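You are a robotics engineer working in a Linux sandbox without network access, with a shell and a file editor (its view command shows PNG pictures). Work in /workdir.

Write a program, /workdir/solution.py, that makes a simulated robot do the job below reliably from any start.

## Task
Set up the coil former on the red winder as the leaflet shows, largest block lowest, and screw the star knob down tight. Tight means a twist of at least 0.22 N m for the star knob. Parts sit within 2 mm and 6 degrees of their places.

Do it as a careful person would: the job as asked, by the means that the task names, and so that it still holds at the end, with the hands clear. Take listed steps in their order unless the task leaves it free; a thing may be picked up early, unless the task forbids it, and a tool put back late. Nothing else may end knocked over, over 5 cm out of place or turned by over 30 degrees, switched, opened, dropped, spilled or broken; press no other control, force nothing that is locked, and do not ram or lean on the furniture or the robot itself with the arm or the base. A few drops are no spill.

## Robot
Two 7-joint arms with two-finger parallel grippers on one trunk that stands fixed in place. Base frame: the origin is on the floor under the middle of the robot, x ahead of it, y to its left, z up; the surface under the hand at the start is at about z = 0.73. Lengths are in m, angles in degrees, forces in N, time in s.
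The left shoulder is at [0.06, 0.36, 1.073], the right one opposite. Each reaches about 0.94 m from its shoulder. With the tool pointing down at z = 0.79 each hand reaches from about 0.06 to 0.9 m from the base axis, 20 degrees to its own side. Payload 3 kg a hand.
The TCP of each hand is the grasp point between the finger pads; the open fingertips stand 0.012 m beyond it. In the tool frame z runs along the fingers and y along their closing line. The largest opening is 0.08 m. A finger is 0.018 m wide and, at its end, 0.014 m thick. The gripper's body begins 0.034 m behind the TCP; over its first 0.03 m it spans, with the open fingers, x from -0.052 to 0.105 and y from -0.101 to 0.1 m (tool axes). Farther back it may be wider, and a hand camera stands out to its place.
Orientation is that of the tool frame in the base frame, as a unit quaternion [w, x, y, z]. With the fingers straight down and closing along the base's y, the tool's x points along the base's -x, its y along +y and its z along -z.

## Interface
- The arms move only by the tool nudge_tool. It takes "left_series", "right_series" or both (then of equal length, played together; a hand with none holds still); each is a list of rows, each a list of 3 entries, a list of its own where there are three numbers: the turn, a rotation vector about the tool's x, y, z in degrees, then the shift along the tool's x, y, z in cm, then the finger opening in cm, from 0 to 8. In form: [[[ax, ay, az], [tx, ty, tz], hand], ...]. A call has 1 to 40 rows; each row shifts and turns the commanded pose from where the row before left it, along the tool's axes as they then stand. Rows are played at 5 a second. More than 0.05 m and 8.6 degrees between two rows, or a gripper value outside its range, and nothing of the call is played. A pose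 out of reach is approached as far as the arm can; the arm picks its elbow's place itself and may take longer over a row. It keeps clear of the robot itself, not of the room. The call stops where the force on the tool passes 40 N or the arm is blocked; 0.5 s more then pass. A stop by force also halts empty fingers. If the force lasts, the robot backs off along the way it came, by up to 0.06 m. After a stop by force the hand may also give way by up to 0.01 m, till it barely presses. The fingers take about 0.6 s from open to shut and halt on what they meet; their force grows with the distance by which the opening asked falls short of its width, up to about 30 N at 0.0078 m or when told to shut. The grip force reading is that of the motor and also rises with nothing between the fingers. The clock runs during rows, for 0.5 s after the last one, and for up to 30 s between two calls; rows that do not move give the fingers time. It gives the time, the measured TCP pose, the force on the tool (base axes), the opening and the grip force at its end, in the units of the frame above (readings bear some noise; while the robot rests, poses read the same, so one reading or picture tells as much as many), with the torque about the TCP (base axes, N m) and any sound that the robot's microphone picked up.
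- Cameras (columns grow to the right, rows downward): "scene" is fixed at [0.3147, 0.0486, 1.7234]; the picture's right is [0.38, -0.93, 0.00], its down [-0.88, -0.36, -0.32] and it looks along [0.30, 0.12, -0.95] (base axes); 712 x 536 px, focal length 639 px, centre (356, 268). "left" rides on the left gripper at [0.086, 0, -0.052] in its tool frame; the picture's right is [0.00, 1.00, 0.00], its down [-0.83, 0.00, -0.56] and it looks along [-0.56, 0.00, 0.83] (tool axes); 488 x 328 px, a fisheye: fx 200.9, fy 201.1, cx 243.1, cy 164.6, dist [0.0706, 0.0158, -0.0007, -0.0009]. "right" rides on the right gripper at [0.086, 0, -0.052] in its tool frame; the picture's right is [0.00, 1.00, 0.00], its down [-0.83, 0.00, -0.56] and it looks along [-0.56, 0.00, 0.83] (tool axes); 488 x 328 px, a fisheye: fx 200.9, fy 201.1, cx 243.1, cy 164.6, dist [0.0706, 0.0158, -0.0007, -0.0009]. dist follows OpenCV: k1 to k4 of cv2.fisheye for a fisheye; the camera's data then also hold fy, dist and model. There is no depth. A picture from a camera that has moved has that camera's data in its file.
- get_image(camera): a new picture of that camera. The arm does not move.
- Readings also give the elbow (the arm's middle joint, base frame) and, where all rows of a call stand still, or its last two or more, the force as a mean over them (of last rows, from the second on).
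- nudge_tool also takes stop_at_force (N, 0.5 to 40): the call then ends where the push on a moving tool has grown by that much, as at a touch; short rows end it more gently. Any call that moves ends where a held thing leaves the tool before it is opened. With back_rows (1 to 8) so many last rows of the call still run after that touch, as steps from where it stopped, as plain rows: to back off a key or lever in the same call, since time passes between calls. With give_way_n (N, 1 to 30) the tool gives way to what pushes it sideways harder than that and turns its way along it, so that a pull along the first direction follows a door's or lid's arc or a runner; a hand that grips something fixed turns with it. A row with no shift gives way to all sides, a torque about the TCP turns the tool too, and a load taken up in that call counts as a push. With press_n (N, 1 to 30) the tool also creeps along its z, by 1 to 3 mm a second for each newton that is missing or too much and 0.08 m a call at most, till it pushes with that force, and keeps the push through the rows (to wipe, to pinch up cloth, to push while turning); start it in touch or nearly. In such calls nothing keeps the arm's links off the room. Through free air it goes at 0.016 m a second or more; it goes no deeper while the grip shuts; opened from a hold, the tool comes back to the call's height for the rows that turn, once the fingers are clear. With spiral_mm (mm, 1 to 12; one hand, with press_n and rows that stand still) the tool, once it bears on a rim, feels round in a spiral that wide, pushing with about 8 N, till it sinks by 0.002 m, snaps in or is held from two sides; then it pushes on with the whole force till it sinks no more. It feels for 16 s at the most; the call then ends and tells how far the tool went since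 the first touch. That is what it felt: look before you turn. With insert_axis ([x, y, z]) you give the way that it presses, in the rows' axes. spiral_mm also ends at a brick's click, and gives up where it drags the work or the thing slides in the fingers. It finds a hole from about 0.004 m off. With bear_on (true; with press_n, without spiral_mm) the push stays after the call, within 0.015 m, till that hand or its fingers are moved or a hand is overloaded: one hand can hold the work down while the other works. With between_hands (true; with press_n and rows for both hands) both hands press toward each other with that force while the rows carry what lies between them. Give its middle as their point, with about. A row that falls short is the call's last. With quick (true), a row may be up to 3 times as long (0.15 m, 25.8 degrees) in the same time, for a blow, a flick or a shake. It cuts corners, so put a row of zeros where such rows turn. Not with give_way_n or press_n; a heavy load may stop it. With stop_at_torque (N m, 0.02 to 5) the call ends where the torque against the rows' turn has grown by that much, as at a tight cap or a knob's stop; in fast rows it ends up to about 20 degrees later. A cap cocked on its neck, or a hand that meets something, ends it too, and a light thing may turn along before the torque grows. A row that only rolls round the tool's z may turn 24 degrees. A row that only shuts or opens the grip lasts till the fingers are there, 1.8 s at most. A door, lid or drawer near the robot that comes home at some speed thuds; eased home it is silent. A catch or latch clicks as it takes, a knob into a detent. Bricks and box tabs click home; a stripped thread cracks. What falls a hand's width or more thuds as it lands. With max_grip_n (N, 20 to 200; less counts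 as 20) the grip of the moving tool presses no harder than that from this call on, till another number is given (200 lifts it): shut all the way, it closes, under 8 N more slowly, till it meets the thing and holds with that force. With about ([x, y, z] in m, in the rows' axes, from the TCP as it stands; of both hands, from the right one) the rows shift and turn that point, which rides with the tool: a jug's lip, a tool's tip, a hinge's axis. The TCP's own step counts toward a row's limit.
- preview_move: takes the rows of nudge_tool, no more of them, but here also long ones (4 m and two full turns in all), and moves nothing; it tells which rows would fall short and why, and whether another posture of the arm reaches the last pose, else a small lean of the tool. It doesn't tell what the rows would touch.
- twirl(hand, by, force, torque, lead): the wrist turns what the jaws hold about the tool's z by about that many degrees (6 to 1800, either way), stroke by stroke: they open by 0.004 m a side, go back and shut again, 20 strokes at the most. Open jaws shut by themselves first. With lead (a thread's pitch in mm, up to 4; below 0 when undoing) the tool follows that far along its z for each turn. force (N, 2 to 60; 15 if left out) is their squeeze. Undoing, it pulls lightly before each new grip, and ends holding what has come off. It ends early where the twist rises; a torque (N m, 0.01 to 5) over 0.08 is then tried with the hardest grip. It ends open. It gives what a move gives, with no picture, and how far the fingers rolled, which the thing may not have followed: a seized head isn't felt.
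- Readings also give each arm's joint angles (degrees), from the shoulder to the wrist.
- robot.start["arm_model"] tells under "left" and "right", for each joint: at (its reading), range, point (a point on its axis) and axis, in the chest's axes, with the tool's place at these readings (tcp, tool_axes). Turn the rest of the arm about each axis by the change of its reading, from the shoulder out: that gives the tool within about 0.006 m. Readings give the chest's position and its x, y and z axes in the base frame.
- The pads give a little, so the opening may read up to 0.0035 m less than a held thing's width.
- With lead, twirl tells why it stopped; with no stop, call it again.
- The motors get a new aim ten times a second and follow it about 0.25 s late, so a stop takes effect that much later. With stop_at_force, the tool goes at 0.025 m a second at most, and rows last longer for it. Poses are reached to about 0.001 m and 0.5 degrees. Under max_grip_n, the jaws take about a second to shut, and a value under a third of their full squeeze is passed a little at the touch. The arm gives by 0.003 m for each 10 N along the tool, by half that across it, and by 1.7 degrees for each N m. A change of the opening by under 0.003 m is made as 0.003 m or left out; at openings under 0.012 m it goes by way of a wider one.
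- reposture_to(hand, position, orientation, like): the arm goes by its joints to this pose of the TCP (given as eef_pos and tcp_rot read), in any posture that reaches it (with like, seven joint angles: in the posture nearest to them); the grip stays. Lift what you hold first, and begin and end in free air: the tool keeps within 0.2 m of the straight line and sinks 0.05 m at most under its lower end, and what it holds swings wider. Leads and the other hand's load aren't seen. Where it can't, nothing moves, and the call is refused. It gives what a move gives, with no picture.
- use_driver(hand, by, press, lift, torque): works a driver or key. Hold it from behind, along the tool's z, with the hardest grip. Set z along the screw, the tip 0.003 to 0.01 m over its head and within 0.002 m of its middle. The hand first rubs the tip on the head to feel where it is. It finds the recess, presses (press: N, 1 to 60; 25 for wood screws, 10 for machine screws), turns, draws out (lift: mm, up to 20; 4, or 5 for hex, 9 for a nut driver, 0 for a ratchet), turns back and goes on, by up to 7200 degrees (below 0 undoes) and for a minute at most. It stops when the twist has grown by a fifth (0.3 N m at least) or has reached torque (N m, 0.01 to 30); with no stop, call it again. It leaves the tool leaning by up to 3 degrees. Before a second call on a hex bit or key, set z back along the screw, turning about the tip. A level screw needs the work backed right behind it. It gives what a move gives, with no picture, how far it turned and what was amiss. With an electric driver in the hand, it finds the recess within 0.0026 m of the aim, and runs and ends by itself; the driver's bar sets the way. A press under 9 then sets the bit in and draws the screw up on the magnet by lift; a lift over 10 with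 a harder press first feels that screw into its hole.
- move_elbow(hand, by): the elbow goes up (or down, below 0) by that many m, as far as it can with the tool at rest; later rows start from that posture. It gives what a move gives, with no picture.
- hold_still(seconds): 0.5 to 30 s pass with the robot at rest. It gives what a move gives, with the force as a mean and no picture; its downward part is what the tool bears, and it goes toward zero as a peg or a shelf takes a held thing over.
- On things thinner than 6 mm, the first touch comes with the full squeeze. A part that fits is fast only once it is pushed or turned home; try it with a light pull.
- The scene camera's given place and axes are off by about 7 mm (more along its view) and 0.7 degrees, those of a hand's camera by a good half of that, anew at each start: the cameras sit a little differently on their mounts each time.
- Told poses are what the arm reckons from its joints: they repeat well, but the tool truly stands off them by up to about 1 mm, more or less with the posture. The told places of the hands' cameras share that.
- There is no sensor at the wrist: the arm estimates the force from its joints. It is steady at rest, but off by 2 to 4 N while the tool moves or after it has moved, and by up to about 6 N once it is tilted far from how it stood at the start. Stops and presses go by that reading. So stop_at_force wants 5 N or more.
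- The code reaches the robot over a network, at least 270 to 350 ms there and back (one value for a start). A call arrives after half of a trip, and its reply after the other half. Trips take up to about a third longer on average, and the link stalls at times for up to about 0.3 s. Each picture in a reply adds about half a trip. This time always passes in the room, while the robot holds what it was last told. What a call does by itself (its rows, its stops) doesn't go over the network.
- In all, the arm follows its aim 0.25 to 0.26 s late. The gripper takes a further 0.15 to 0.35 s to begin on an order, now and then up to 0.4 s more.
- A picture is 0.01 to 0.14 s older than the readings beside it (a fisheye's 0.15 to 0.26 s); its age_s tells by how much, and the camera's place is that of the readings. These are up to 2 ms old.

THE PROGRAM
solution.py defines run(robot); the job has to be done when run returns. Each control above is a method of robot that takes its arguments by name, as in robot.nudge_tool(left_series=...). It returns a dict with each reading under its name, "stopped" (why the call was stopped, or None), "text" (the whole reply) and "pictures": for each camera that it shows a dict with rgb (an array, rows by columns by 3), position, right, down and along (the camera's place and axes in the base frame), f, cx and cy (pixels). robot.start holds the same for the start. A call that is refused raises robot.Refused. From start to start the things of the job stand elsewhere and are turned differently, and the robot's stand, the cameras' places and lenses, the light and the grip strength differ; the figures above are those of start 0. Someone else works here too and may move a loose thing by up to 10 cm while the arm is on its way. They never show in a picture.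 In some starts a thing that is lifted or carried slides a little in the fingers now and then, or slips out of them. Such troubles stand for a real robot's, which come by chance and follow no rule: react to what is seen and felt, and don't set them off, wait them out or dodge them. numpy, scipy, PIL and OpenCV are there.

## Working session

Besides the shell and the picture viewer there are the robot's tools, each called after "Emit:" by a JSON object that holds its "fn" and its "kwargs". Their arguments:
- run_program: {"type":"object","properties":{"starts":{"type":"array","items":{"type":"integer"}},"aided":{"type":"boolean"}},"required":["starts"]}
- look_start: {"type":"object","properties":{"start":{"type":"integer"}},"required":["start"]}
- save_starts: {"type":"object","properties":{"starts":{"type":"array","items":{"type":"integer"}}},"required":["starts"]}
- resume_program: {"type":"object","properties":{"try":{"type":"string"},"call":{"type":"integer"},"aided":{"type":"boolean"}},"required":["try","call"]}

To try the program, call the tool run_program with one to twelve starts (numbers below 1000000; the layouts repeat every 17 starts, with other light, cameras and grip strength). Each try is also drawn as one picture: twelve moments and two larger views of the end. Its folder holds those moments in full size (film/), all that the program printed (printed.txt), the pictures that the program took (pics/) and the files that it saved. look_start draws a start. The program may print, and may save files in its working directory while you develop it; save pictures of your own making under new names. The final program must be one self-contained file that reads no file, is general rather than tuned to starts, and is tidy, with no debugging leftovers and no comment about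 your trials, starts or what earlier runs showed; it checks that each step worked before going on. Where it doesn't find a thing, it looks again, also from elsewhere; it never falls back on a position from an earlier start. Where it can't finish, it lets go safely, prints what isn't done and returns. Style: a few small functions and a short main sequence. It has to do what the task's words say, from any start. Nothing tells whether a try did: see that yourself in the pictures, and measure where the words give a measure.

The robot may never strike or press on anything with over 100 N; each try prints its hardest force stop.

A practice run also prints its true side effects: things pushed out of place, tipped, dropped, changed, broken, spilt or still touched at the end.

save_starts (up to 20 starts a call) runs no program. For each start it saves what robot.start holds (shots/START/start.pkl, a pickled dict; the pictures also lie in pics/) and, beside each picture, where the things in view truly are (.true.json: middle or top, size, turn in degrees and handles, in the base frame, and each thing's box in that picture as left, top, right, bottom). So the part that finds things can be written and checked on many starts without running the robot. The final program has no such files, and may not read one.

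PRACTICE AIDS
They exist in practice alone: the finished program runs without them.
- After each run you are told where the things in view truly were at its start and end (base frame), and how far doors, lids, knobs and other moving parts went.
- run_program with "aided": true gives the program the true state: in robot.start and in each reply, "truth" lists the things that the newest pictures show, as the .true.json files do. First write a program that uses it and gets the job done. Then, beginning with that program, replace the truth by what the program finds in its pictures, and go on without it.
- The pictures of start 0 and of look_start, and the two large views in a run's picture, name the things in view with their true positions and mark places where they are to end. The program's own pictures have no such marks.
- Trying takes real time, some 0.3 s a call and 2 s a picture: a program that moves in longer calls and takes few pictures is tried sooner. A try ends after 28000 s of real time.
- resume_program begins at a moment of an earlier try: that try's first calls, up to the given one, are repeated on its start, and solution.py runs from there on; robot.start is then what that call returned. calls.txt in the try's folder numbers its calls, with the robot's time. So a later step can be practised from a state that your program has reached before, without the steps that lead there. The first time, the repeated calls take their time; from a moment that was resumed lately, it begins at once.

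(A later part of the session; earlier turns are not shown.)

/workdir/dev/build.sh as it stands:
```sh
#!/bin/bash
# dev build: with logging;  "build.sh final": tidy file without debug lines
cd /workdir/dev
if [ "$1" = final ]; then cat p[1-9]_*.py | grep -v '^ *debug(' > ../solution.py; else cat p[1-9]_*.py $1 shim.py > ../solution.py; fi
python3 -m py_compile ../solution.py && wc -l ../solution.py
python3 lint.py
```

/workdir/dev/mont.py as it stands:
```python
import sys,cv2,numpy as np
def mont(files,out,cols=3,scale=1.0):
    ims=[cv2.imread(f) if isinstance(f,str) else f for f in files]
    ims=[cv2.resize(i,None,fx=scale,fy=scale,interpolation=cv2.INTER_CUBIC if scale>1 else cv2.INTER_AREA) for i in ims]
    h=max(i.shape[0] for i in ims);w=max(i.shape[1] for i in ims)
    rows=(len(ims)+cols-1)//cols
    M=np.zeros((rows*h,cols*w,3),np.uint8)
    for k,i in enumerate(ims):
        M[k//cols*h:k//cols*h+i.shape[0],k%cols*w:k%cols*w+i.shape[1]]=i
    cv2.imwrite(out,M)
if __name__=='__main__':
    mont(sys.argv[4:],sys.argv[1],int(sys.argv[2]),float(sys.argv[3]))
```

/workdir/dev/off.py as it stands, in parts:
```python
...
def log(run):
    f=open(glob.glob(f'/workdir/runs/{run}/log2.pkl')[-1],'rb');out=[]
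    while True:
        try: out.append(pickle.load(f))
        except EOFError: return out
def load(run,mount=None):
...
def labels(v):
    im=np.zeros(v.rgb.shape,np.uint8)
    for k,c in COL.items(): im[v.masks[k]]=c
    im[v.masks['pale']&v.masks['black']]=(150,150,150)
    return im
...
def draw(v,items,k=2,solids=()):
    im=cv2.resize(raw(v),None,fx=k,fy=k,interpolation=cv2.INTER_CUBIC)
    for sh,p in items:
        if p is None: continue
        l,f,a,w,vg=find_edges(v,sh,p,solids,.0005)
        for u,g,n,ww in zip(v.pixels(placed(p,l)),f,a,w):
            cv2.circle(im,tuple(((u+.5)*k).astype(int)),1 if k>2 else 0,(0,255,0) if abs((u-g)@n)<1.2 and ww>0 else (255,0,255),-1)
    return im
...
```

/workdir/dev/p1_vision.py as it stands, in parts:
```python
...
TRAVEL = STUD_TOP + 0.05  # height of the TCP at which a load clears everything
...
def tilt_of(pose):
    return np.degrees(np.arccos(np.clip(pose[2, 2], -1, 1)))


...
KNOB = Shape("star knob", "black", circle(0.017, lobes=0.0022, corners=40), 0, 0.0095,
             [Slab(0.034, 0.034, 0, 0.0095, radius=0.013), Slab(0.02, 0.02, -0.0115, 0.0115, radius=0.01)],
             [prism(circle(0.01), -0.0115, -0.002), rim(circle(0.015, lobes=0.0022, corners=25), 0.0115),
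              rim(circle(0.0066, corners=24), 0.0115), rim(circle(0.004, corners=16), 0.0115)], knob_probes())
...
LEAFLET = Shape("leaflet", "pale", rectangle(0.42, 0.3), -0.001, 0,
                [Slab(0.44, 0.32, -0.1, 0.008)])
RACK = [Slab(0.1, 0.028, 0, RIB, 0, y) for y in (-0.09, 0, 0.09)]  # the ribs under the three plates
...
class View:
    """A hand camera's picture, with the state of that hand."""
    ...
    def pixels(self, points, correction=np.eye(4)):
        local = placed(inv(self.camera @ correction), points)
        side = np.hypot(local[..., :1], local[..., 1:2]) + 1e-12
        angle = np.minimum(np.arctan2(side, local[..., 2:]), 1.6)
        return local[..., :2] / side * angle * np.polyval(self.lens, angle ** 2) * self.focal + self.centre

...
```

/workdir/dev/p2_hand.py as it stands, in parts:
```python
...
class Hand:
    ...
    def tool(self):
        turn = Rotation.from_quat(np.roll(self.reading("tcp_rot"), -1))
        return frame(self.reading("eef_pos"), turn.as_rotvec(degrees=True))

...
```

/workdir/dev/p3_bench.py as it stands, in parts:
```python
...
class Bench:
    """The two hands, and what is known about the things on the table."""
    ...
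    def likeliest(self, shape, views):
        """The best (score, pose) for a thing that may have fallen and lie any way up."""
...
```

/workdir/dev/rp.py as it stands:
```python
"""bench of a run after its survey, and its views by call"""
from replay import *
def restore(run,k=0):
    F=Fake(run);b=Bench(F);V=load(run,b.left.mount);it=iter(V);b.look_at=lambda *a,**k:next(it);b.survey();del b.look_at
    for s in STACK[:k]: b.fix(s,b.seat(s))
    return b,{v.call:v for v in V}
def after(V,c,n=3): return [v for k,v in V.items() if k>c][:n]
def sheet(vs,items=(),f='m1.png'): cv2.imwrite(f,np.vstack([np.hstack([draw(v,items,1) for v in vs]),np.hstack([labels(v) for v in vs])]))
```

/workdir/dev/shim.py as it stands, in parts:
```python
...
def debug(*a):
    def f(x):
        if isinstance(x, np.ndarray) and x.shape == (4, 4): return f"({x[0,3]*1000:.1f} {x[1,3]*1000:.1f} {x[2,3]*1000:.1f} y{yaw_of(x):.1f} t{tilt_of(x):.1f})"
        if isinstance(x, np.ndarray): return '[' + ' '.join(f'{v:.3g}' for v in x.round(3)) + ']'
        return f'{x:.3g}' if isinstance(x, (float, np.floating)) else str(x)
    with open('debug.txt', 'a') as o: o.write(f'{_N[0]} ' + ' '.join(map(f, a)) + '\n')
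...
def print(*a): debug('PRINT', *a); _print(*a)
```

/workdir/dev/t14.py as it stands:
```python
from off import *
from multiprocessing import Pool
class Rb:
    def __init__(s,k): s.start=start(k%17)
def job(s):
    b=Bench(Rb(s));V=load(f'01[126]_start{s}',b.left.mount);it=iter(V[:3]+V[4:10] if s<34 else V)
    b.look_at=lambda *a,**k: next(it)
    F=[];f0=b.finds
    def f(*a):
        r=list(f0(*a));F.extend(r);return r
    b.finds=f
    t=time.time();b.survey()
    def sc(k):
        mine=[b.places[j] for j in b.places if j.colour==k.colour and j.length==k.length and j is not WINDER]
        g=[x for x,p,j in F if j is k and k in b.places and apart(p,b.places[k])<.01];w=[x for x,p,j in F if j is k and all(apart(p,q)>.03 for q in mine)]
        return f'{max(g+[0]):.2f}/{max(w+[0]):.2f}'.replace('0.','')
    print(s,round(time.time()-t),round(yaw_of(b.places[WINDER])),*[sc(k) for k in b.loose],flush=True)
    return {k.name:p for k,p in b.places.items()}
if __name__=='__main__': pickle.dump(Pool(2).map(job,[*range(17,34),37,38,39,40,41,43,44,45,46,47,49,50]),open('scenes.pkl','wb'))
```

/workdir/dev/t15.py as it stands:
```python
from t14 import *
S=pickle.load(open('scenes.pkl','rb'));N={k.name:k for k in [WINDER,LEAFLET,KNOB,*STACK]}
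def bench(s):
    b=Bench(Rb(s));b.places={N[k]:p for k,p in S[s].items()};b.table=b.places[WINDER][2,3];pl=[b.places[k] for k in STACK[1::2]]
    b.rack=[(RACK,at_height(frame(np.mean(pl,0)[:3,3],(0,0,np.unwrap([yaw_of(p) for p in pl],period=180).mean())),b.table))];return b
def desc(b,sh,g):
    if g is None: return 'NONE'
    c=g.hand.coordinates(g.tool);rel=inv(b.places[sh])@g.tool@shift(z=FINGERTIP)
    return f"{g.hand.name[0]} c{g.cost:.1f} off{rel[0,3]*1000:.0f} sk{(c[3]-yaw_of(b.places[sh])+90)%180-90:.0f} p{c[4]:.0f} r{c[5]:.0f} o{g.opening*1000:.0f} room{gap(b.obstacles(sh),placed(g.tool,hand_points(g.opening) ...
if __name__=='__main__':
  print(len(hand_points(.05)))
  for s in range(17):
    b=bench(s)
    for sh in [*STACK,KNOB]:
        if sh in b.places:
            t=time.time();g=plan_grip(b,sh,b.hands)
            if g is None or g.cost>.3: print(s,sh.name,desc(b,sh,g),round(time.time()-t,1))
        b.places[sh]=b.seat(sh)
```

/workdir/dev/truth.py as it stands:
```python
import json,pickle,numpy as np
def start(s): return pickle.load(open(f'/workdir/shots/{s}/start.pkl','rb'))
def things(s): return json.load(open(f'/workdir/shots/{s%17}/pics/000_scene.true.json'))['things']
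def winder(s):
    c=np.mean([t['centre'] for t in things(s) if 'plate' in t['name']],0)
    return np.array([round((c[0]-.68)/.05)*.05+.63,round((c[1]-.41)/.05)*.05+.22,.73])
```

Emit:
{"fn": "run_program", "kwargs": {"starts": [17,19,20,21,22,23,25,26,28,30,31,33], "aided": true}}

```text
start 17: the program ran to its end; ended at 957 s after 290 calls; force stops 0; side effects: none; picture: runs/027_start17/film.png
truly, at the start (base frame, m): large former block middle [0.525, 0.168, 0.738], turned 59.0 degrees; divider plate middle [0.585, 0.407, 0.746], turned -93.0 degrees; medium former block middle [0.611, -0.022, 0.738], turned 86.0 degrees; divider plate middle [0.68, 0.41, 0.746], turned -90.0 degrees; small former block middle [0.768, 0.176, 0.738], turned 43.0 degrees; cheek plate middle [0.77, 0.41, 0.747], turned -90.0 degrees; star knob middle [0.691, -0.051, 0.741], turned 172.0 degrees
truly, at the end (base frame, m): large former block middle [0.63, 0.22, 0.81], turned -90.0 degrees; divider plate middle [0.63, 0.22, 0.84], turned -90.0 degrees; medium former block middle [0.63, 0.22, 0.83], turned 90.0 degrees; divider plate middle [0.63, 0.22, 0.82], turned -90.0 degrees; small former block middle [0.63, 0.22, 0.85], turned -90.0 degrees; cheek plate middle [0.63, 0.22, 0.861], turned -89.0 degrees; star knob middle [0.63, 0.22, 0.875], turned -176.0 degrees
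DROP 0 [ 0.69 -0.05  0.86] 449.0
DROP 1 [0.64 0.16 0.92] 499.7
DROP 2 [0.42 0.04 0.85] 588.2
DROP 3 [0.53 0.14 0.92] 640.8
The star knob takes a twist of 0.68 N m.
calls 290 real 1281 cpu 134

start 19: the program ran to its end; ended at 1056 s after 326 calls; force stops 0; side effects: none; picture: runs/027_start19/film.png
truly, at the start (base frame, m): large former block middle [0.781, -0.113, 0.738], turned 81.0 degrees; divider plate middle [0.64, 0.26, 0.746], turned -90.0 degrees; medium former block middle [0.764, 0.009, 0.738], turned 85.0 degrees; divider plate middle [0.722, 0.259, 0.746], turned -90.0 degrees; small former block middle [0.467, -0.159, 0.738], turned 142.0 degrees; cheek plate middle [0.82, 0.26, 0.747], turned -90.0 degrees; star knob middle [0.616, 0.005, 0.741], turned 31.0 degrees
truly, at the end (base frame, m): large former block middle [0.68, 0.07, 0.81], turned 91.0 degrees; divider plate middle [0.68, 0.07, 0.84], turned -90.0 degrees; medium former block middle [0.68, 0.07, 0.83], turned 90.0 degrees; divider plate middle [0.68, 0.07, 0.82], turned -90.0 degrees; small former block middle [0.68, 0.07, 0.85], turned 90.0 degrees; cheek plate middle [0.68, 0.07, 0.861], turned -89.0 degrees; star knob middle [0.573, 0.015, 0.741], turned 157.0 degrees
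DROP 0 [0.63 0.04 0.93] 675.4
Traceback (most recent call last):
  File "solution.py", line 1235, in run
    try: _run(log)
         ~~~~^^^^^
  File "solution.py", line 1207, in run
    persist(bench, _get, KNOB)
    ~~~~~~~^^^^^^^^^^^^^^^^^^^
  File "solution.py", line 1174, in persist
    if step(bench, shape):
       ~~~~^^^^^^^^^^^^^^
  File "solution.py", line 1201, in _get
    bench.find(shape)
    ~~~~~~~~~~^^^^^^^
  File "solution.py", line 742, in find
    raise Unfinished(f"the {shape.name} is nowhere to be seen")
<run_path>.Unfinished: the star knob is nowhere to be seen

calls 326 real 1447 cpu 298

start 20: the program ran to its end; ended at 1175 s after 394 calls; force stops 0; side effects: fo knob on the floor; picture: runs/027_start20/film.png
truly, at the start (base frame, m): large former block middle [0.63, 0.104, 0.738], turned -8.0 degrees; divider plate middle [0.69, 0.41, 0.746], turned -90.0 degrees; medium former block middle [0.861, 0.101, 0.738], turned 24.0 degrees; divider plate middle [0.785, 0.407, 0.746], turned -91.0 degrees; small former block middle [0.529, -0.01, 0.738], turned -64.0 degrees; cheek plate middle [0.874, 0.411, 0.747], turned -93.0 degrees; star knob middle [0.622, 0.196, 0.741], turned 120.0 degrees
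truly, at the end (base frame, m): large former block middle [0.73, 0.22, 0.81], turned -90.0 degrees; divider plate middle [0.73, 0.22, 0.82], turned -90.0 degrees; medium former block middle [0.73, 0.22, 0.83], turned -90.0 degrees; divider plate middle [0.73, 0.22, 0.84], turned -90.0 degrees; small former block middle [0.73, 0.22, 0.85], turned -90.0 degrees; cheek plate middle [0.73, 0.22, 0.861], turned -90.0 degrees; star knob middle [0.44, -0.719, 0.011], turned -96.0 degrees
DROP 0 [0.71 0.22 0.92] 421.1
Trying again: the star knob is no longer where it was.
Trying again: the star knob is no longer where it was.
Trying again: the left hand fell short.
Traceback (most recent call last):
  File "solution.py", line 1235, in run
    try: _run(log)
         ~~~~^^^^^
  File "solution.py", line 1207, in run
    persist(bench, _get, KNOB)
    ~~~~~~~^^^^^^^^^^^^^^^^^^^
  File "solution.py", line 1174, in persist
    if step(bench, shape):
       ~~~~^^^^^^^^^^^^^^
  File "solution.py", line 1201, in _get
    bench.find(shape)
    ~~~~~~~~~~^^^^^^^
  File "solution.py", line 742, in find
    raise Unfinished(f"the {shape.name} is nowhere to be seen")
<run_path>.Unfinished: the star knob is nowhere to be seen

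calls 394 real 1605 cpu 324

start 21: the program ran to its end; ended at 1245 s after 378 calls; force stops 0; side effects: none; picture: runs/027_start21/film.png
truly, at the start (base frame, m): large former block middle [0.564, 0.251, 0.738], turned 38.0 degrees; divider plate middle [0.64, 0.41, 0.746], turned -90.0 degrees; medium former block middle [0.66, 0.06, 0.738], turned 14.0 degrees; divider plate middle [0.721, 0.416, 0.746], turned -89.0 degrees; small former block middle [0.756, -0.136, 0.738], turned 70.0 degrees; cheek plate middle [0.82, 0.418, 0.747], turned -76.0 degrees; star knob middle [0.794, 0.084, 0.741], turned -160.0 degrees
truly, at the end (base frame, m): large former block middle [0.68, 0.22, 0.81], turned -90.0 degrees; divider plate middle [0.68, 0.22, 0.84], turned -90.0 degrees; medium former block middle [0.68, 0.22, 0.83], turned 90.0 degrees; divider plate middle [0.68, 0.22, 0.82], turned -90.0 degrees; small former block middle [0.68, 0.22, 0.85], turned 90.0 degrees; cheek plate middle [0.68, 0.22, 0.861], turned -90.0 degrees; star knob middle [0.68, 0.22, 0.875], turned -107.0 degrees
DROP 0 [0.69 0.21 0.92] 456.1
DROP 1 [0.58 0.03 0.81] 576.7
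DROP 2 [0.66 0.17 0.93] 629.2
Trying again: the star knob is no longer where it was.
DROP 3 [0.56 0.09 0.86] 918.1
The star knob takes a twist of 0.60 N m.
calls 378 real 1618 cpu 199

start 22: the program ran to its end; ended at 971 s after 328 calls; force stops 1, the hardest at 40 N; side effects: none; picture: runs/027_start22/film.png
truly, at the start (base frame, m): large former block middle [0.675, -0.056, 0.738], turned -107.0 degrees; divider plate middle [0.59, 0.31, 0.746], turned -90.0 degrees; medium former block middle [0.502, 0.076, 0.738], turned 2.0 degrees; divider plate middle [0.686, 0.312, 0.746], turned -88.0 degrees; small former block middle [0.657, -0.21, 0.738], turned 116.0 degrees; cheek plate middle [0.77, 0.31, 0.747], turned -90.0 degrees; star knob middle [0.747, 0.083, 0.742], turned -71.0 degrees
truly, at the end (base frame, m): large former block middle [0.63, 0.12, 0.81], turned -90.0 degrees; divider plate middle [0.63, 0.12, 0.84], turned -90.0 degrees; medium former block middle [0.63, 0.12, 0.83], turned -90.0 degrees; divider plate middle [0.63, 0.12, 0.82], turned -90.0 degrees; small former block middle [0.63, 0.12, 0.85], turned 90.0 degrees; cheek plate middle [0.63, 0.12, 0.861], turned -90.0 degrees; star knob middle [0.621, 0.036, 0.748], turned 3.0 degrees; leaflet middle [0.917, 0.09, 0.863], turned -88.0 degrees
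DROP 0 [0.56 0.01 0.92] 451.4
DROP 1 [0.62 0.1  0.92] 500.8
DROP 2 [ 0.54 -0.01  0.84] 613.2
DROP 3 [0.59 0.06 0.92] 664.6
Traceback (most recent call last):
  File "solution.py", line 1235, in run
    try: _run(log)
         ~~~~^^^^^
  File "solution.py", line 1214, in run
    persist(bench, screw_tight, KNOB); bench.call_in(None)
    ~~~~~~~^^^^^^^^^^^^^^^^^^^^^^^^^^
  File "solution.py", line 1174, in persist
    if step(bench, shape):
       ~~~~^^^^^^^^^^^^^^
  File "solution.py", line 1157, in screw_tight
    if knob in bench.loose and not put_on(bench, knob):
                                   ~~~~~~^^^^^^^^^^^^^
  File "solution.py", line 1080, in put_on
    bench.find(shape)
    ~~~~~~~~~~^^^^^^^
  File "solution.py", line 742, in find
    raise Unfinished(f"the {shape.name} is nowhere to be seen")
<run_path>.Unfinished: the star knob is nowhere to be seen

calls 328 real 1393 cpu 218

start 23: the program ran to its end; ended at 1147 s after 340 calls; force stops 0; side effects: none; picture: runs/027_start23/film.png
truly, at the start (base frame, m): large former block middle [0.735, -0.005, 0.738], turned 108.0 degrees; divider plate middle [0.59, 0.21, 0.746], turned -90.0 degrees; medium former block middle [0.46, 0.07, 0.738], turned 42.0 degrees; divider plate middle [0.68, 0.21, 0.746], turned -90.0 degrees; small former block middle [0.543, -0.136, 0.738], turned 32.0 degrees; cheek plate middle [0.771, 0.217, 0.747], turned -91.0 degrees; star knob middle [0.755, 0.111, 0.741], turned 108.0 degrees
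truly, at the end (base frame, m): large former block middle [0.63, 0.02, 0.81], turned 91.0 degrees; divider plate middle [0.63, 0.02, 0.84], turned -90.0 degrees; medium former block middle [0.63, 0.02, 0.83], turned 90.0 degrees; divider plate middle [0.63, 0.02, 0.82], turned -90.0 degrees; small former block middle [0.63, 0.02, 0.85], turned 90.0 degrees; cheek plate middle [0.63, 0.02, 0.861], turned -90.0 degrees; star knob middle [0.63, 0.02, 0.875], turned 111.0 degrees
DROP 0 [0.67 0.05 0.92] 531.7
DROP 1 [0.46 0.28 0.84] 697.1
DROP 2 [0.53 0.18 0.85] 752.9
DROP 3 [0.53 0.18 0.83] 805.8
The star knob takes a twist of 0.72 N m.
calls 340 real 1524 cpu 187

start 25: the program ran to its end; ended at 1097 s after 329 calls; force stops 0; side effects: none; picture: runs/027_start25/film.png
truly, at the start (base frame, m): large former block middle [0.586, 0.342, 0.738], turned 33.0 degrees; divider plate middle [0.69, 0.46, 0.746], turned -90.0 degrees; medium former block middle [0.648, -0.014, 0.738], turned 15.0 degrees; divider plate middle [0.78, 0.453, 0.746], turned -86.0 degrees; small former block middle [0.673, 0.111, 0.738], turned -142.0 degrees; cheek plate middle [0.877, 0.468, 0.747], turned -89.0 degrees; star knob middle [0.569, 0.231, 0.741], turned -166.0 degrees
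truly, at the end (base frame, m): large former block middle [0.73, 0.27, 0.81], turned -90.0 degrees; divider plate middle [0.73, 0.27, 0.82], turned -90.0 degrees; medium former block middle [0.73, 0.27, 0.83], turned 90.0 degrees; divider plate middle [0.73, 0.27, 0.84], turned -90.0 degrees; small former block middle [0.73, 0.27, 0.85], turned -89.0 degrees; cheek plate middle [0.73, 0.27, 0.861], turned -89.0 degrees; star knob middle [0.73, 0.27, 0.875], turned 103.0 degrees
DROP 0 [0.61 0.24 0.92] 390.8
DROP 1 [0.71 0.26 0.92] 442.3
Trying again: the star knob has been moved.
DROP 2 [0.43 0.11 0.86] 670.0
DROP 3 [0.43 0.12 0.81] 728.2
The star knob takes a twist of 0.57 N m.
calls 329 real 1483 cpu 167

start 26: the program ran to its end; ended at 1294 s after 392 calls; force stops 0; side effects: none; picture: runs/027_start26/film.png
truly, at the start (base frame, m): large former block middle [0.611, -0.209, 0.738], turned -77.0 degrees; divider plate middle [0.59, 0.31, 0.746], turned -90.0 degrees; medium former block middle [0.746, 0.057, 0.738], turned 113.0 degrees; divider plate middle [0.689, 0.315, 0.746], turned -91.0 degrees; small former block middle [0.688, -0.061, 0.738], turned 126.0 degrees; cheek plate middle [0.77, 0.31, 0.747], turned -90.0 degrees; star knob middle [0.477, 0.01, 0.741], turned -178.0 degrees
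truly, at the end (base frame, m): large former block middle [0.63, 0.12, 0.81], turned -90.0 degrees; divider plate middle [0.63, 0.12, 0.82], turned -90.0 degrees; medium former block middle [0.63, 0.12, 0.83], turned 90.0 degrees; divider plate middle [0.63, 0.12, 0.84], turned -91.0 degrees; small former block middle [0.63, 0.12, 0.85], turned 90.0 degrees; cheek plate middle [0.63, 0.12, 0.861], turned -90.0 degrees; star knob middle [0.63, 0.12, 0.875], turned -147.0 degrees
DROP 0 [0.48 0.01 0.86] 385.3
DROP 1 [0.51 0.03 0.93] 435.4
Trying again: stopped in row 5 (left hand): the held thing left the tool; the commanded pose is now the measured one.
Trying again: the star knob is no longer where it was.
DROP 2 [0.6  0.09 0.93] 845.4
DROP 3 [0.55 0.08 0.92] 932.0
The star knob takes a twist of 0.50 N m.
calls 392 real 1740 cpu 226

start 28: the program ran to its end; ended at 1079 s after 345 calls; force stops 0; side effects: none; picture: runs/027_start28/film.png
truly, at the start (base frame, m): large former block middle [0.662, -0.031, 0.738], turned -7.0 degrees; divider plate middle [0.64, 0.31, 0.746], turned -90.0 degrees; medium former block middle [0.544, 0.234, 0.738], turned -62.0 degrees; divider plate middle [0.733, 0.314, 0.746], turned -91.0 degrees; small former block middle [0.762, -0.159, 0.738], turned -1.0 degrees; cheek plate middle [0.821, 0.309, 0.747], turned -85.0 degrees; star knob middle [0.799, 0.101, 0.741], turned -92.0 degrees
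truly, at the end (base frame, m): large former block middle [0.68, 0.12, 0.81], turned -90.0 degrees; divider plate middle [0.68, 0.12, 0.84], turned -89.0 degrees; medium former block middle [0.68, 0.12, 0.83], turned -89.0 degrees; divider plate middle [0.68, 0.12, 0.82], turned -89.0 degrees; small former block middle [0.68, 0.12, 0.85], turned -90.0 degrees; cheek plate middle [0.68, 0.12, 0.861], turned -90.0 degrees; star knob middle [0.68, 0.12, 0.875], turned 114.0 degrees
Trying again: the star knob is no longer where it was.
Trying again: the star knob is no longer where it was.
Trying again: the star knob is no longer where it was.
DROP 0 [0.5  0.03 0.81] 600.2
DROP 1 [0.51 0.04 0.81] 653.2
DROP 2 [0.51 0.04 0.86] 706.1
DROP 3 [0.59 0.08 0.92] 757.0
The star knob takes a twist of 0.45 N m.
calls 345 real 1456 cpu 148

start 30: the program ran to its end; ended at 1098 s after 356 calls; force stops 0; side effects: none; picture: runs/027_start30/film.png
truly, at the start (base frame, m): large former block middle [0.495, -0.282, 0.738], turned -56.0 degrees; divider plate middle [0.638, 0.26, 0.746], turned -92.0 degrees; medium former block middle [0.683, -0.034, 0.738], turned -152.0 degrees; divider plate middle [0.723, 0.261, 0.746], turned -91.0 degrees; small former block middle [0.634, -0.175, 0.738], turned -6.0 degrees; cheek plate middle [0.821, 0.256, 0.747], turned -86.0 degrees; star knob middle [0.589, -0.039, 0.741], turned 61.0 degrees
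truly, at the end (base frame, m): large former block middle [0.68, 0.07, 0.81], turned -90.0 degrees; divider plate middle [0.68, 0.07, 0.84], turned -90.0 degrees; medium former block middle [0.68, 0.07, 0.83], turned -90.0 degrees; divider plate middle [0.68, 0.07, 0.82], turned -90.0 degrees; small former block middle [0.68, 0.071, 0.85], turned -90.0 degrees; cheek plate middle [0.68, 0.07, 0.861], turned -90.0 degrees; star knob middle [0.68, 0.07, 0.875], turned -98.0 degrees
Trying again: stopped in row 5 (left hand): the held thing left the tool; the commanded pose is now the measured one.
DROP 0 [0.57 0.   0.93] 488.5
Trying again: stopped in row 3 (left hand): the held thing left the tool; the commanded pose is now the measured one.
DROP 1 [ 0.57 -0.    0.82] 589.1
DROP 2 [ 0.57 -0.    0.85] 644.4
Trying again: stopped in row 4 (left hand): the held thing left the tool; the commanded pose is now the measured one.
DROP 3 [ 0.48 -0.01  0.84] 783.3
The star knob takes a twist of 0.45 N m.
calls 356 real 1405 cpu 165

start 31: the program ran to its end; ended at 877 s after 277 calls; force stops 0; side effects: none; picture: runs/027_start31/film.png
truly, at the start (base frame, m): large former block middle [0.773, 0.211, 0.738], turned 22.0 degrees; divider plate middle [0.59, 0.368, 0.746], turned -89.0 degrees; medium former block middle [0.713, -0.027, 0.738], turned 133.0 degrees; divider plate middle [0.688, 0.367, 0.746], turned -86.0 degrees; small former block middle [0.442, -0.09, 0.738], turned 116.0 degrees; cheek plate middle [0.772, 0.362, 0.747], turned -89.0 degrees; star knob middle [0.62, 0.009, 0.741], turned -129.0 degrees
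truly, at the end (base frame, m): large former block middle [0.63, 0.17, 0.81], turned 90.0 degrees; divider plate middle [0.63, 0.17, 0.84], turned -90.0 degrees; medium former block middle [0.63, 0.17, 0.83], turned 90.0 degrees; divider plate middle [0.63, 0.17, 0.82], turned -90.0 degrees; small former block middle [0.63, 0.17, 0.85], turned 90.0 degrees; cheek plate middle [0.63, 0.17, 0.861], turned -90.0 degrees; star knob middle [0.634, 0.154, 0.878], turned -140.0 degrees
Trying again: the star knob has been moved.
DROP 0 [0.65 0.13 0.92] 488.4
DROP 1 [0.65 0.13 0.92] 536.6
DROP 2 [0.64 0.14 0.92] 585.4
DROP 3 [0.63 0.16 0.92] 660.8
Traceback (most recent call last):
  File "solution.py", line 1235, in run
    try: _run(log)
         ~~~~^^^^^
  File "solution.py", line 1214, in run
    persist(bench, screw_tight, KNOB); bench.call_in(None)
    ~~~~~~~^^^^^^^^^^^^^^^^^^^^^^^^^^
  File "solution.py", line 1174, in persist
    if step(bench, shape):
       ~~~~^^^^^^^^^^^^^^
  File "solution.py", line 1157, in screw_tight
    if knob in bench.loose and not put_on(bench, knob):
                                   ~~~~~~^^^^^^^^^^^^^
  File "solution.py", line 1080, in put_on
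    bench.find(shape)
    ~~~~~~~~~~^^^^^^^
  File "solution.py", line 742, in find
    raise Unfinished(f"the {shape.name} is nowhere to be seen")
<run_path>.Unfinished: the star knob is nowhere to be seen

calls 277 real 1353 cpu 220

start 33: the program ran to its end; ended at 808 s after 266 calls; force stops 0; side effects: none; picture: runs/027_start33/film.png
truly, at the start (base frame, m): large former block middle [0.759, 0.099, 0.738], turned 6.0 degrees; divider plate middle [0.59, 0.31, 0.746], turned -90.0 degrees; medium former block middle [0.599, -0.264, 0.738], turned -90.0 degrees; divider plate middle [0.689, 0.301, 0.746], turned -87.0 degrees; small former block middle [0.511, -0.074, 0.738], turned 125.0 degrees; cheek plate middle [0.77, 0.31, 0.747], turned -90.0 degrees; star knob middle [0.705, -0.078, 0.741], turned -173.0 degrees
truly, at the end (base frame, m): large former block middle [0.63, 0.12, 0.81], turned 90.0 degrees; divider plate middle [0.63, 0.12, 0.84], turned -90.0 degrees; medium former block middle [0.63, 0.12, 0.83], turned -90.0 degrees; divider plate middle [0.63, 0.12, 0.82], turned -90.0 degrees; small former block middle [0.63, 0.12, 0.85], turned 90.0 degrees; cheek plate middle [0.63, 0.12, 0.861], turned -90.0 degrees; star knob middle [0.842, 0.031, 0.741], turned 168.0 degrees
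DROP 0 [ 0.69 -0.03  0.87] 378.7
DROP 1 [0.64 0.1  0.93] 429.4
DROP 2 [0.64 0.1  0.93] 471.7
Traceback (most recent call last):
  File "solution.py", line 1235, in run
    try: _run(log)
         ~~~~^^^^^
  File "solution.py", line 1207, in run
    persist(bench, _get, KNOB)
    ~~~~~~~^^^^^^^^^^^^^^^^^^^
  File "solution.py", line 1174, in persist
    if step(bench, shape):
       ~~~~^^^^^^^^^^^^^^
  File "solution.py", line 1201, in _get
    bench.find(shape)
    ~~~~~~~~~~^^^^^^^
  File "solution.py", line 742, in find
    raise Unfinished(f"the {shape.name} is nowhere to be seen")
<run_path>.Unfinished: the star knob is nowhere to be seen

calls 266 real 1227 cpu 189
```

```bash
cd /workdir/runs; for s in 19 22 31 33; do echo "== $s"; tac 027_start$s/debug.txt | sed '/DROP/q' | tac | grep -E '^[0-9]' | grep -v -E "calls|Traceb" | cut -c1-110; done; echo == 20; grep -A50 DROP 027_start20/debug.txt | grep -E '^[0-9]' | cut -c1-110 | head -32; grep -B3 -A2 "its limit" 027_start22/debug.txt | cut -c1-140; grep -A14 "seat cheek" 027_start28/debug.txt | cut -c1-110
```

```text
== 19
235 PRINT DROP 0 [0.63 0.04 0.93] 675
248 likeliest star knob 0 (574.6 11.9 739.3 y26.4 t178.2)
260 likeliest star knob 0 (307.3 680.9 750.1 y-51.1 t94.5)
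272 likeliest star knob 0 (296.6 266.3 744.8 y-177.2 t43.2)
284 likeliest star knob 0 (298.1 277.0 738.6 y-137.4 t39.7)
296 likeliest star knob 0 (304.2 265.2 747.5 y-177.9 t39.9)
308 likeliest star knob 0 (282.8 -597.0 776.1 y-146.0 t19.0)
314 likeliest star knob 0.571 (404.0 641.2 912.9 y-146.3 t15.5)
326 likeliest star knob 0 (304.7 274.6 740.2 y-130.8 t35.3)
== 22
249 PRINT DROP 3 [0.59 0.06 0.92] 665
262 likeliest star knob 0.468 (258.4 370.5 855.0 y-117.7 t68.6)
274 likeliest star knob 0 (598.0 62.9 763.0 y-86.5 t113.5)
280 likeliest star knob 0.566 (596.0 206.5 744.7 y-168.2 t51.9)
286 likeliest star knob 0.575 (618.9 25.7 741.5 y-0.6 t89.0)
298 likeliest star knob 0 (1143.2 -177.6 750.5 y-12.6 t82.1)
310 likeliest star knob 0 (1137.8 -178.3 752.4 y-13.3 t81.6)
316 likeliest star knob 0.577 (255.3 693.1 739.2 y-158.6 t0.0)
328 likeliest star knob 0 (1139.8 -173.4 754.3 y-12.2 t81.8)
== 31
222 PRINT DROP 3 [0.63 0.16 0.92] 661
229 likeliest star knob 0.612 (633.4 153.4 876.6 y-151.8 t48.7)
235 likeliest star knob 0.604 (633.3 153.4 876.8 y-151.4 t49.6)
241 likeliest star knob 0.443 (410.4 -14.9 874.0 y-178.4 t14.8)
247 likeliest star knob 0.408 (279.6 125.9 766.4 y-140.0 t43.1)
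253 likeliest star knob 0.437 (261.8 -39.1 740.2 y-99.3 t47.2)
265 likeliest star knob 0 (263.1 433.1 755.6 y-30.8 t91.4)
271 likeliest star knob 0.489 (270.5 715.6 743.6 y-86.8 t26.3)
277 likeliest star knob 0.379 (618.0 -525.5 879.3 y173.1 t16.1)
== 33
181 PRINT DROP 2 [0.64 0.1 0.93] 472
194 likeliest star knob 0.512 (841.5 33.0 738.1 y-174.8 t25.7)
206 likeliest star knob 0.475 (843.3 33.0 740.7 y-178.2 t0.0)
218 likeliest star knob 0 (841.3 29.4 739.8 y-9.0 t169.8)
230 likeliest star knob 0.489 (843.1 33.2 740.7 y179.9 t0.0)
236 likeliest star knob 0.548 (798.5 9.7 762.8 y-155.0 t44.4)
248 likeliest star knob 0.547 (843.4 31.0 746.8 y37.5 t164.5)
260 likeliest star knob 0.526 (841.0 33.1 738.8 y-173.3 t25.0)
266 likeliest star knob 0.364 (309.4 -48.4 893.8 y-121.0 t22.4)
== 20
167 PRINT DROP 0 [0.71 0.22 0.92] 421
180 likeliest star knob 0.632 (280.5 563.8 884.5 y-121.9 t54.3)
192 likeliest star knob 0.641 (254.6 608.9 883.5 y-166.4 t54.6)
204 likeliest star knob 0 (610.9 584.2 874.2 y-139.2 t11.3)
204 grip left 0.21 [0.255 0.605 0.887 90.4 -0 -0] 0.057 [0 0 0]
206 confirm star knob 0.128 (256.1 608.6 883.0 y-166.2 t54.6)
206 PRINT Trying again: the star knob is no longer where it was.
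212 likeliest star knob 0.56 (609.1 311.8 872.2 y-160.4 t16.1)
224 likeliest star knob 0 (898.8 500.7 779.9 y-137.8 t42.2)
230 likeliest star knob 0.539 (265.0 471.4 896.1 y-167.9 t17.2)
236 likeliest star knob 0.555 (352.4 -49.8 886.0 y-135.7 t39.4)
260 likeliest star knob 0.828 (261.5 -587.2 743.4 y-174.7 t33.0)
260 grip right 2.02 [0.263 -0.594 0.76 -10.9 19.3 -27.3] 0.055 [0 0 0]
273 calibrated 0.127 (249.3 -541.0 743.4 y-121.2 t0.1) (1.4 -0.8 4.2 y-0.4 t0.2)
275 confirm star knob 0.0715 (261.5 -586.9 743.6 y-174.7 t33.0)
275 PRINT Trying again: the star knob is no longer where it was.
288 likeliest star knob 0.53 (257.2 293.0 749.8 y-128.1 t19.9)
300 likeliest star knob 0.694 (243.7 601.4 880.7 y176.6 t56.3)
300 grip left 0.208 [0.243 0.597 0.885 90.8 -0 -0] 0.056 [0 0 0]
303 PRINT Trying again: the left hand fell short.
321 likeliest star knob 0.53 (759.7 307.4 747.8 y-179.6 t52.4)
333 likeliest star knob 0 (953.9 471.5 748.0 y179.3 t42.6)
339 likeliest star knob 0.522 (313.2 -238.5 755.6 y-127.9 t16.6)
351 likeliest star knob 0 (295.6 695.1 740.3 y-125.2 t0.0)
357 likeliest star knob 0.497 (268.4 209.1 739.4 y-179.7 t20.0)
369 likeliest star knob 0.462 (536.6 -568.1 889.6 y-164.6 t16.0)
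381 likeliest star knob 0 (903.3 484.9 767.4 y-125.9 t19.4)
394 likeliest star knob 0.479 (690.7 296.4 742.4 y-3.4 t60.7)
394 PRINT Traceback (most recent call last):
394 PRINT calls 394 real 1605 cpu 324
130 grip left 0.116 [0.453 0.457 0.741 -77.4 -0 -0] 0.078 [0 0 0]
132 confirm cheek plate 0.964 (453.1 455.5 730.6 y-77.3 t0.0)
132 grip left 0.115 [0.453 0.456 0.741 -77.3 -0.006 0.002] 0.078 [0 0 0]
135    t=344.0 nudge_tool: stopped in row 13 (left hand): the force on the tool passed its limit at 40 N (the readings are from after the 
139 load 0.74 (-1.4 0.3 -11.0 y-0.0 t0.6) was (-0.0 -0.5 -11.4 y-0.0 t0.2) 0.0571
141 load 0.818 (-1.4 0.8 -10.5 y0.0 t0.5) was (-1.4 0.3 -11.0 y-0.0 t0.6) 0.0571
166 seat cheek plate 0.8 (-0.1 -0.0 -0.2 y0.2 t1.1)
166 grip left 0.508 [0.798 0.102 0.751 -168 4.05 0.014] 0.055 [0 0 0]
168 confirm star knob 0.597 (799.1 100.3 740.7 y-111.0 t0.1)
168 PRINT Trying again: the star knob is no longer where it was.
174 likeliest star knob 0.786 (799.4 100.3 740.7 y-111.5 t0.0)
174 grip left 0.503 [0.798 0.101 0.751 -166 4 -0.001] 0.055 [0 0 0]
176 confirm star knob 0.609 (799.3 100.2 740.7 y-110.5 t0.0)
176 PRINT Trying again: the star knob is no longer where it was.
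182 likeliest star knob 0.772 (799.5 100.5 740.8 y-110.5 t0.0)
182 grip left 0.5 [0.798 0.101 0.751 -164 4 0.01] 0.055 [0 0 0]
184 confirm star knob 0.615 (799.3 100.2 740.8 y-108.0 t0.0)
184 PRINT Trying again: the star knob is no longer where it was.
190 likeliest star knob 0.793 (799.3 100.5 740.7 y-109.6 t0.0)
190 grip left 0.498 [0.798 0.101 0.751 -164 4 0.009] 0.055 [0 0 0]
192 confirm star knob 0.642 (799.1 100.2 740.8 y-110.0 t0.0)
```

```bash
cd /workdir/dev; cat replay.py | head -40; grep -n "^def " off.py; cat > t53.py <<'EOF'
from rp import *
C=[(19,235,(.573,.015,.741)),(22,249,(.621,.036,.748)),(31,222,(.634,.154,.878)),(33,181,(.842,.031,.741)),(28,166,(.799,.101,.741))]
rows=[]
for s,c,p in C:
    b,V=restore(f'027_start{s}',6);vs=after(V,c,6);r=[];m=[]
    for v in vs:
        u=v.pixels(np.array([p]))[0];M=np.float32([[3,0,105-3*u[0]],[0,3,90-3*u[1]]])
        r.append(cv2.warpAffine(draw(v,(),1),M,(210,180),flags=cv2.INTER_CUBIC));m.append(cv2.warpAffine(labels(v),M/3,(70,60),flags=cv2.INTER_NEAREST))
        r[-1][:60,:70]=m[-1]
    rows.append(np.hstack(r))
cv2.imwrite('m1.png',np.vstack(rows))
EOF
python3 t53.py
```

```text
from off import *
def mount_of(run):
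    V=load(run);_,spot=max([v.patch('red',.75) for v in V[:3]],key=first)
    W,_=calibrate(WINDER,spot+[.03,0,-.02],BOLTED,V[3:9],[]);return {v.call:v for v in V},W
def crop(v,p,items,r=60,k=4):
    im=draw(v,items,k);u=(v.pixels(p[None,:3,3])[0]+.5)*k
    return cv2.getRectSubPix(im,(2*r*k,2*r*k),tuple(u)),cv2.getRectSubPix(cv2.resize(labels(v),None,fx=k,fy=k,interpolation=0),(2*r*k,2*r*k),tuple(u))
class Diverged(BaseException): pass
class Fake:
    class Refused(Exception): pass
    def __init__(s,run): s.L=log(run);s.start=s.L[0][2];s.n=0
    def __getattr__(s,name):
        def call(**kw):
            s.n+=1
            if s.n>=len(s.L) or s.L[s.n][0]!=name: raise Diverged(s.n)
            return s.L[s.n][2]
        return call
7:def tp(s,h):
9:def log(run):
14:def load(run,mount=None):
25:def true_scene(s):
37:def labels(v):
42:def raw(v): return v.rgb[...,::-1].clip(0,255).astype(np.uint8)
43:def draw(v,items,k=2,solids=()):
51:def sp(p): return 'None' if p is None else f"{(p[:3,3]*1000).round(1)} yaw {yaw_of(p):.1f} tilt {tilt_of(p):.1f}"
```

View /workdir/dev/m1.png

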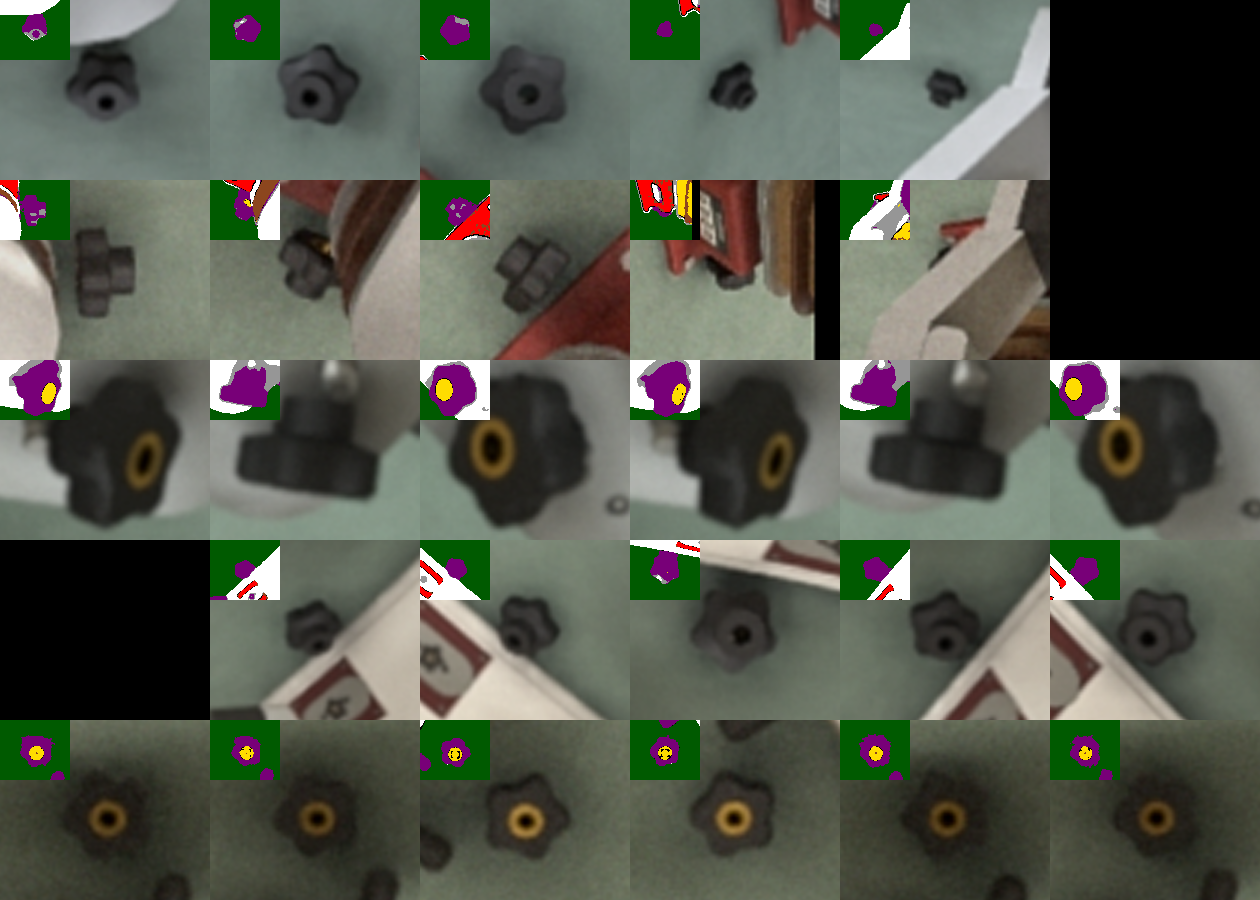

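```bash
cd /workdir/dev; sed -n 9,24p off.py; cat > kcollect.py <<'EOF'
from rp import *
import glob,os,re
from multiprocessing import Pool
def job(run):
    b,V=restore(run,6);L=log(run);ks=list(V);out=[];i=0
    c0=int([l for l in open(f'../runs/{run}/debug.txt') if 'seat cheek' in l][-1].split()[0]);seen=[]
    while i<len(ks)-2:
        vs=[V[k] for k in ks[i:i+3]]
        if ks[i]>c0 and all(abs(v.tool[2,3]-b.table-TRAVEL-.02)<.004 for v in vs):
            T=[t for k in ks[i:i+3] for t in L[k][2].get('truth',[]) if 'knob' in t['name']]
            if not out and T: print(T[0])
            out.append(dict(run=run,call=ks[i],pics=[(L[k][2]['pictures']['left'],V[k].tool,V[k].hand[0][0].y*2-.014) for k in ks[i:i+3]],true=T[0] if T else None,
               mount=b.left.mount,table=b.table,rack=[p for _,p in b.rack],places={k.name:p for k,p in b.places.items() if k is not KNOB}));i+=3
        else: i+=1
    pickle.dump(out,open(f'k/{run}.pkl','wb'));return len(out)
if __name__=='__main__':
    os.makedirs('k',exist_ok=True);print(Pool(2).map(job,[d[8:] for d in sorted(glob.glob('../runs/'+sys.argv[1]))],1))
EOF
python3 kcollect.py '027_*' | tail -3
```

```text
def log(run):
    f=open(glob.glob(f'/workdir/runs/{run}/log2.pkl')[-1],'rb');out=[]
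    while True:
        try: out.append(pickle.load(f))
        except EOFError: return out
def load(run,mount=None):
    mount=np.eye(4) if mount is None else mount
    if os.path.exists(f'/workdir/runs/{run}/log.pkl'):
        return [View(r['pictures']['left'],mount,tp(s,'left'),s['left_width']) for s,r in pickle.load(open(f'/workdir/runs/{run}/log.pkl','rb')) if 'left' in r['pictures']]
    out=[]
    for i,(n,kw,r) in enumerate(log(run)):
        if n=='get_image':
            h=kw['camera']
            if h!='scene': out.append(View(r['pictures'][h],mount if h=='left' else np.eye(4),tp(s,h),s[h+'_width']));out[-1].call=i
        elif isinstance(r,dict): s=r
    return out
{'name': 'star knob', 'centre': [0.799, 0.101, 0.741], 'size': [0.037, 0.035, 0.023], 'yaw': -92.0, 'tilt': 0, 'foot_top_z': [0.73, 0.753]}
{'name': 'star knob', 'centre': [0.693, 0.024, 0.741], 'size': [0.037, 0.035, 0.023], 'yaw': -133.0, 'tilt': 0, 'foot_top_z': [0.73, 0.753]}
[4, 15, 26, 11, 17, 7, 7, 14, 9, 7, 14, 16]
```

```bash
cd /workdir/dev; ./build.sh; cat > kset.py <<'EOF'
from t15 import *
import glob
K=[c for f in sorted(glob.glob('k/*.pkl')) for c in pickle.load(open(f,'rb'))]
def kcase(c):
    b=Bench(Rb(0));b.table=c['table'];b.rack=[(RACK,p) for p in c['rack']];b.places={N[k]:p for k,p in c['places'].items()};b.loose=[LEAFLET,KNOB]
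    return b,[View(p,c['mount'],t,o) for p,t,o in c['pics']]
def near(c): return c['true'] and norm(np.subtract(c['true']['centre'],c['pics'][1][1][:3,3])[:2])
def job(i):
    c=K[i];b,V=kcase(c);t=time.process_time();s,p=b.likeliest(KNOB,V);T=c['true'];d=norm(p[:3,3]-T['centre']) if T else 9
    return i,c['run'][-2:],c['call'],near(c) or 9,T and T['tilt'],s,d,tilt_of(p),p,time.process_time()-t
def report(R):
    for r in R:
        i,run,call,n,tt,s,d,t,p,_=r
        if (n<.3 and (d>.005 or abs(t-tt)>12 or s<.66)) or (d>.03 and s>.57): print(i,run,call,f'near{n*100:.0f} tilt{tt} | {s:.2f} d{d*1000:.0f} t{t:.0f}',p[:3,3] if d>.03 else '')
    G=[r[5] for r in R if r[3]<.3 and r[6]<.005 and abs(r[7]-r[4])<12]
    print('near',sum(r[3]<.3 for r in R),'good',len(G),np.percentile(G,[0,10,50]),'false',np.percentile([r[5] for r in R if r[6]>.03]+[0],[50,90,100]),'time',np.mean([r[-1] for r in R]).round(1))
if __name__=='__main__':
    I=[i for i,c in enumerate(K) if len(sys.argv)<2 or (near(c) or 9)<.3]
    R=Pool(2).map(job,I,1);pickle.dump(R,open('kres.pkl','wb'));report(R)
EOF
time python3 kset.py near
```

```text
1228 ../solution.py
unused [] long []
Still running in the background as job /tmp/bash_jobs.1000/efdb8b82dc22 (pid 7940).
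```

```bash
cat /tmp/bash_jobs.1000/efdb8b82dc22/std*
```

```text
real	10m21.412s
user	19m57.132s
sys	0m21.287s
1228 ../solution.py
unused [] long []
4 19 238 near6 tilt180 | 0.60 d486 t35 [0.31 0.42 0.75]
6 19 250 near12 tilt180 | 0.60 d4 t145 
7 19 256 near0 tilt180 | 0.51 d717 t94 [0.31 0.68 0.75]
9 19 268 near0 tilt180 | 0.51 d374 t43 [0.3  0.27 0.74]
11 19 280 near0 tilt180 | 0.52 d380 t40 [0.3  0.28 0.74]
13 19 292 near0 tilt180 | 0.54 d367 t40 [0.3  0.27 0.75]
15 19 304 near0 tilt180 | 0.71 d678 t19 [ 0.28 -0.6   0.78]
18 19 322 near0 tilt180 | 0.51 d373 t35 [0.3  0.27 0.74]
46 21 183 near3 tilt50 | 0.66 d2 t49 
48 21 233 near12 tilt180 | 0.76 d2 t167 
51 21 265 near25 tilt90 | 0.62 d17 t89 
60 22 252 near4 tilt90 | 0.64 d3 t90 
62 22 264 near8 tilt90 | 0.61 d607 t66 [0.25 0.51 0.74]
65 22 282 near14 tilt90 | 0.57 d12 t89 
66 22 288 near21 tilt90 | 0.60 d9 t0 
67 22 294 near0 tilt90 | 0.61 d564 t82 [ 1.14 -0.18  0.75]
69 22 306 near0 tilt90 | 0.63 d560 t82 [ 1.14 -0.18  0.75]
72 22 324 near1 tilt90 | 0.63 d559 t82 [ 1.14 -0.17  0.75]
74 23 196 near8 tilt165 | 0.59 d510 t38 [ 0.27 -0.23  0.76]
90 26 208 near0 tilt90 | 0.64 d5 t139 
91 26 214 near28 tilt90 | 0.57 d625 t30 [0.26 0.53 0.74]
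93 26 226 near1 tilt90 | 0.62 d5 t136 
94 26 232 near19 tilt90 | 0.65 d0 t89 
95 26 238 near0 tilt90 | 0.62 d5 t137 
96 26 246 near1 tilt90 | 0.68 d221 t24 [0.54 0.06 0.88]
98 26 258 near29 tilt90 | 0.62 d175 t17 [ 0.41 -0.19  0.88]
122 31 225 near1 tilt50 | 0.61 d2 t49 
123 31 231 near2 tilt50 | 0.60 d2 t50 
124 31 237 near24 tilt50 | 0.44 d280 t15 [ 0.41 -0.01  0.87]
125 31 243 near14 tilt50 | 0.41 d373 t43 [0.28 0.13 0.77]
128 31 261 near0 tilt50 | 0.65 d480 t91 [0.26 0.43 0.76]
134 33 190 near8 tilt180 | 0.51 d4 t26 
136 33 202 near7 tilt180 | 0.48 d2 t0 
140 33 226 near7 tilt180 | 0.49 d3 t0 
143 33 244 near8 tilt180 | 0.55 d6 t164 
145 33 256 near7 tilt180 | 0.53 d3 t25 
near 100 good 69 [0.6  0.68 0.83] false [0.59 0.66 0.71] time 12.1
```

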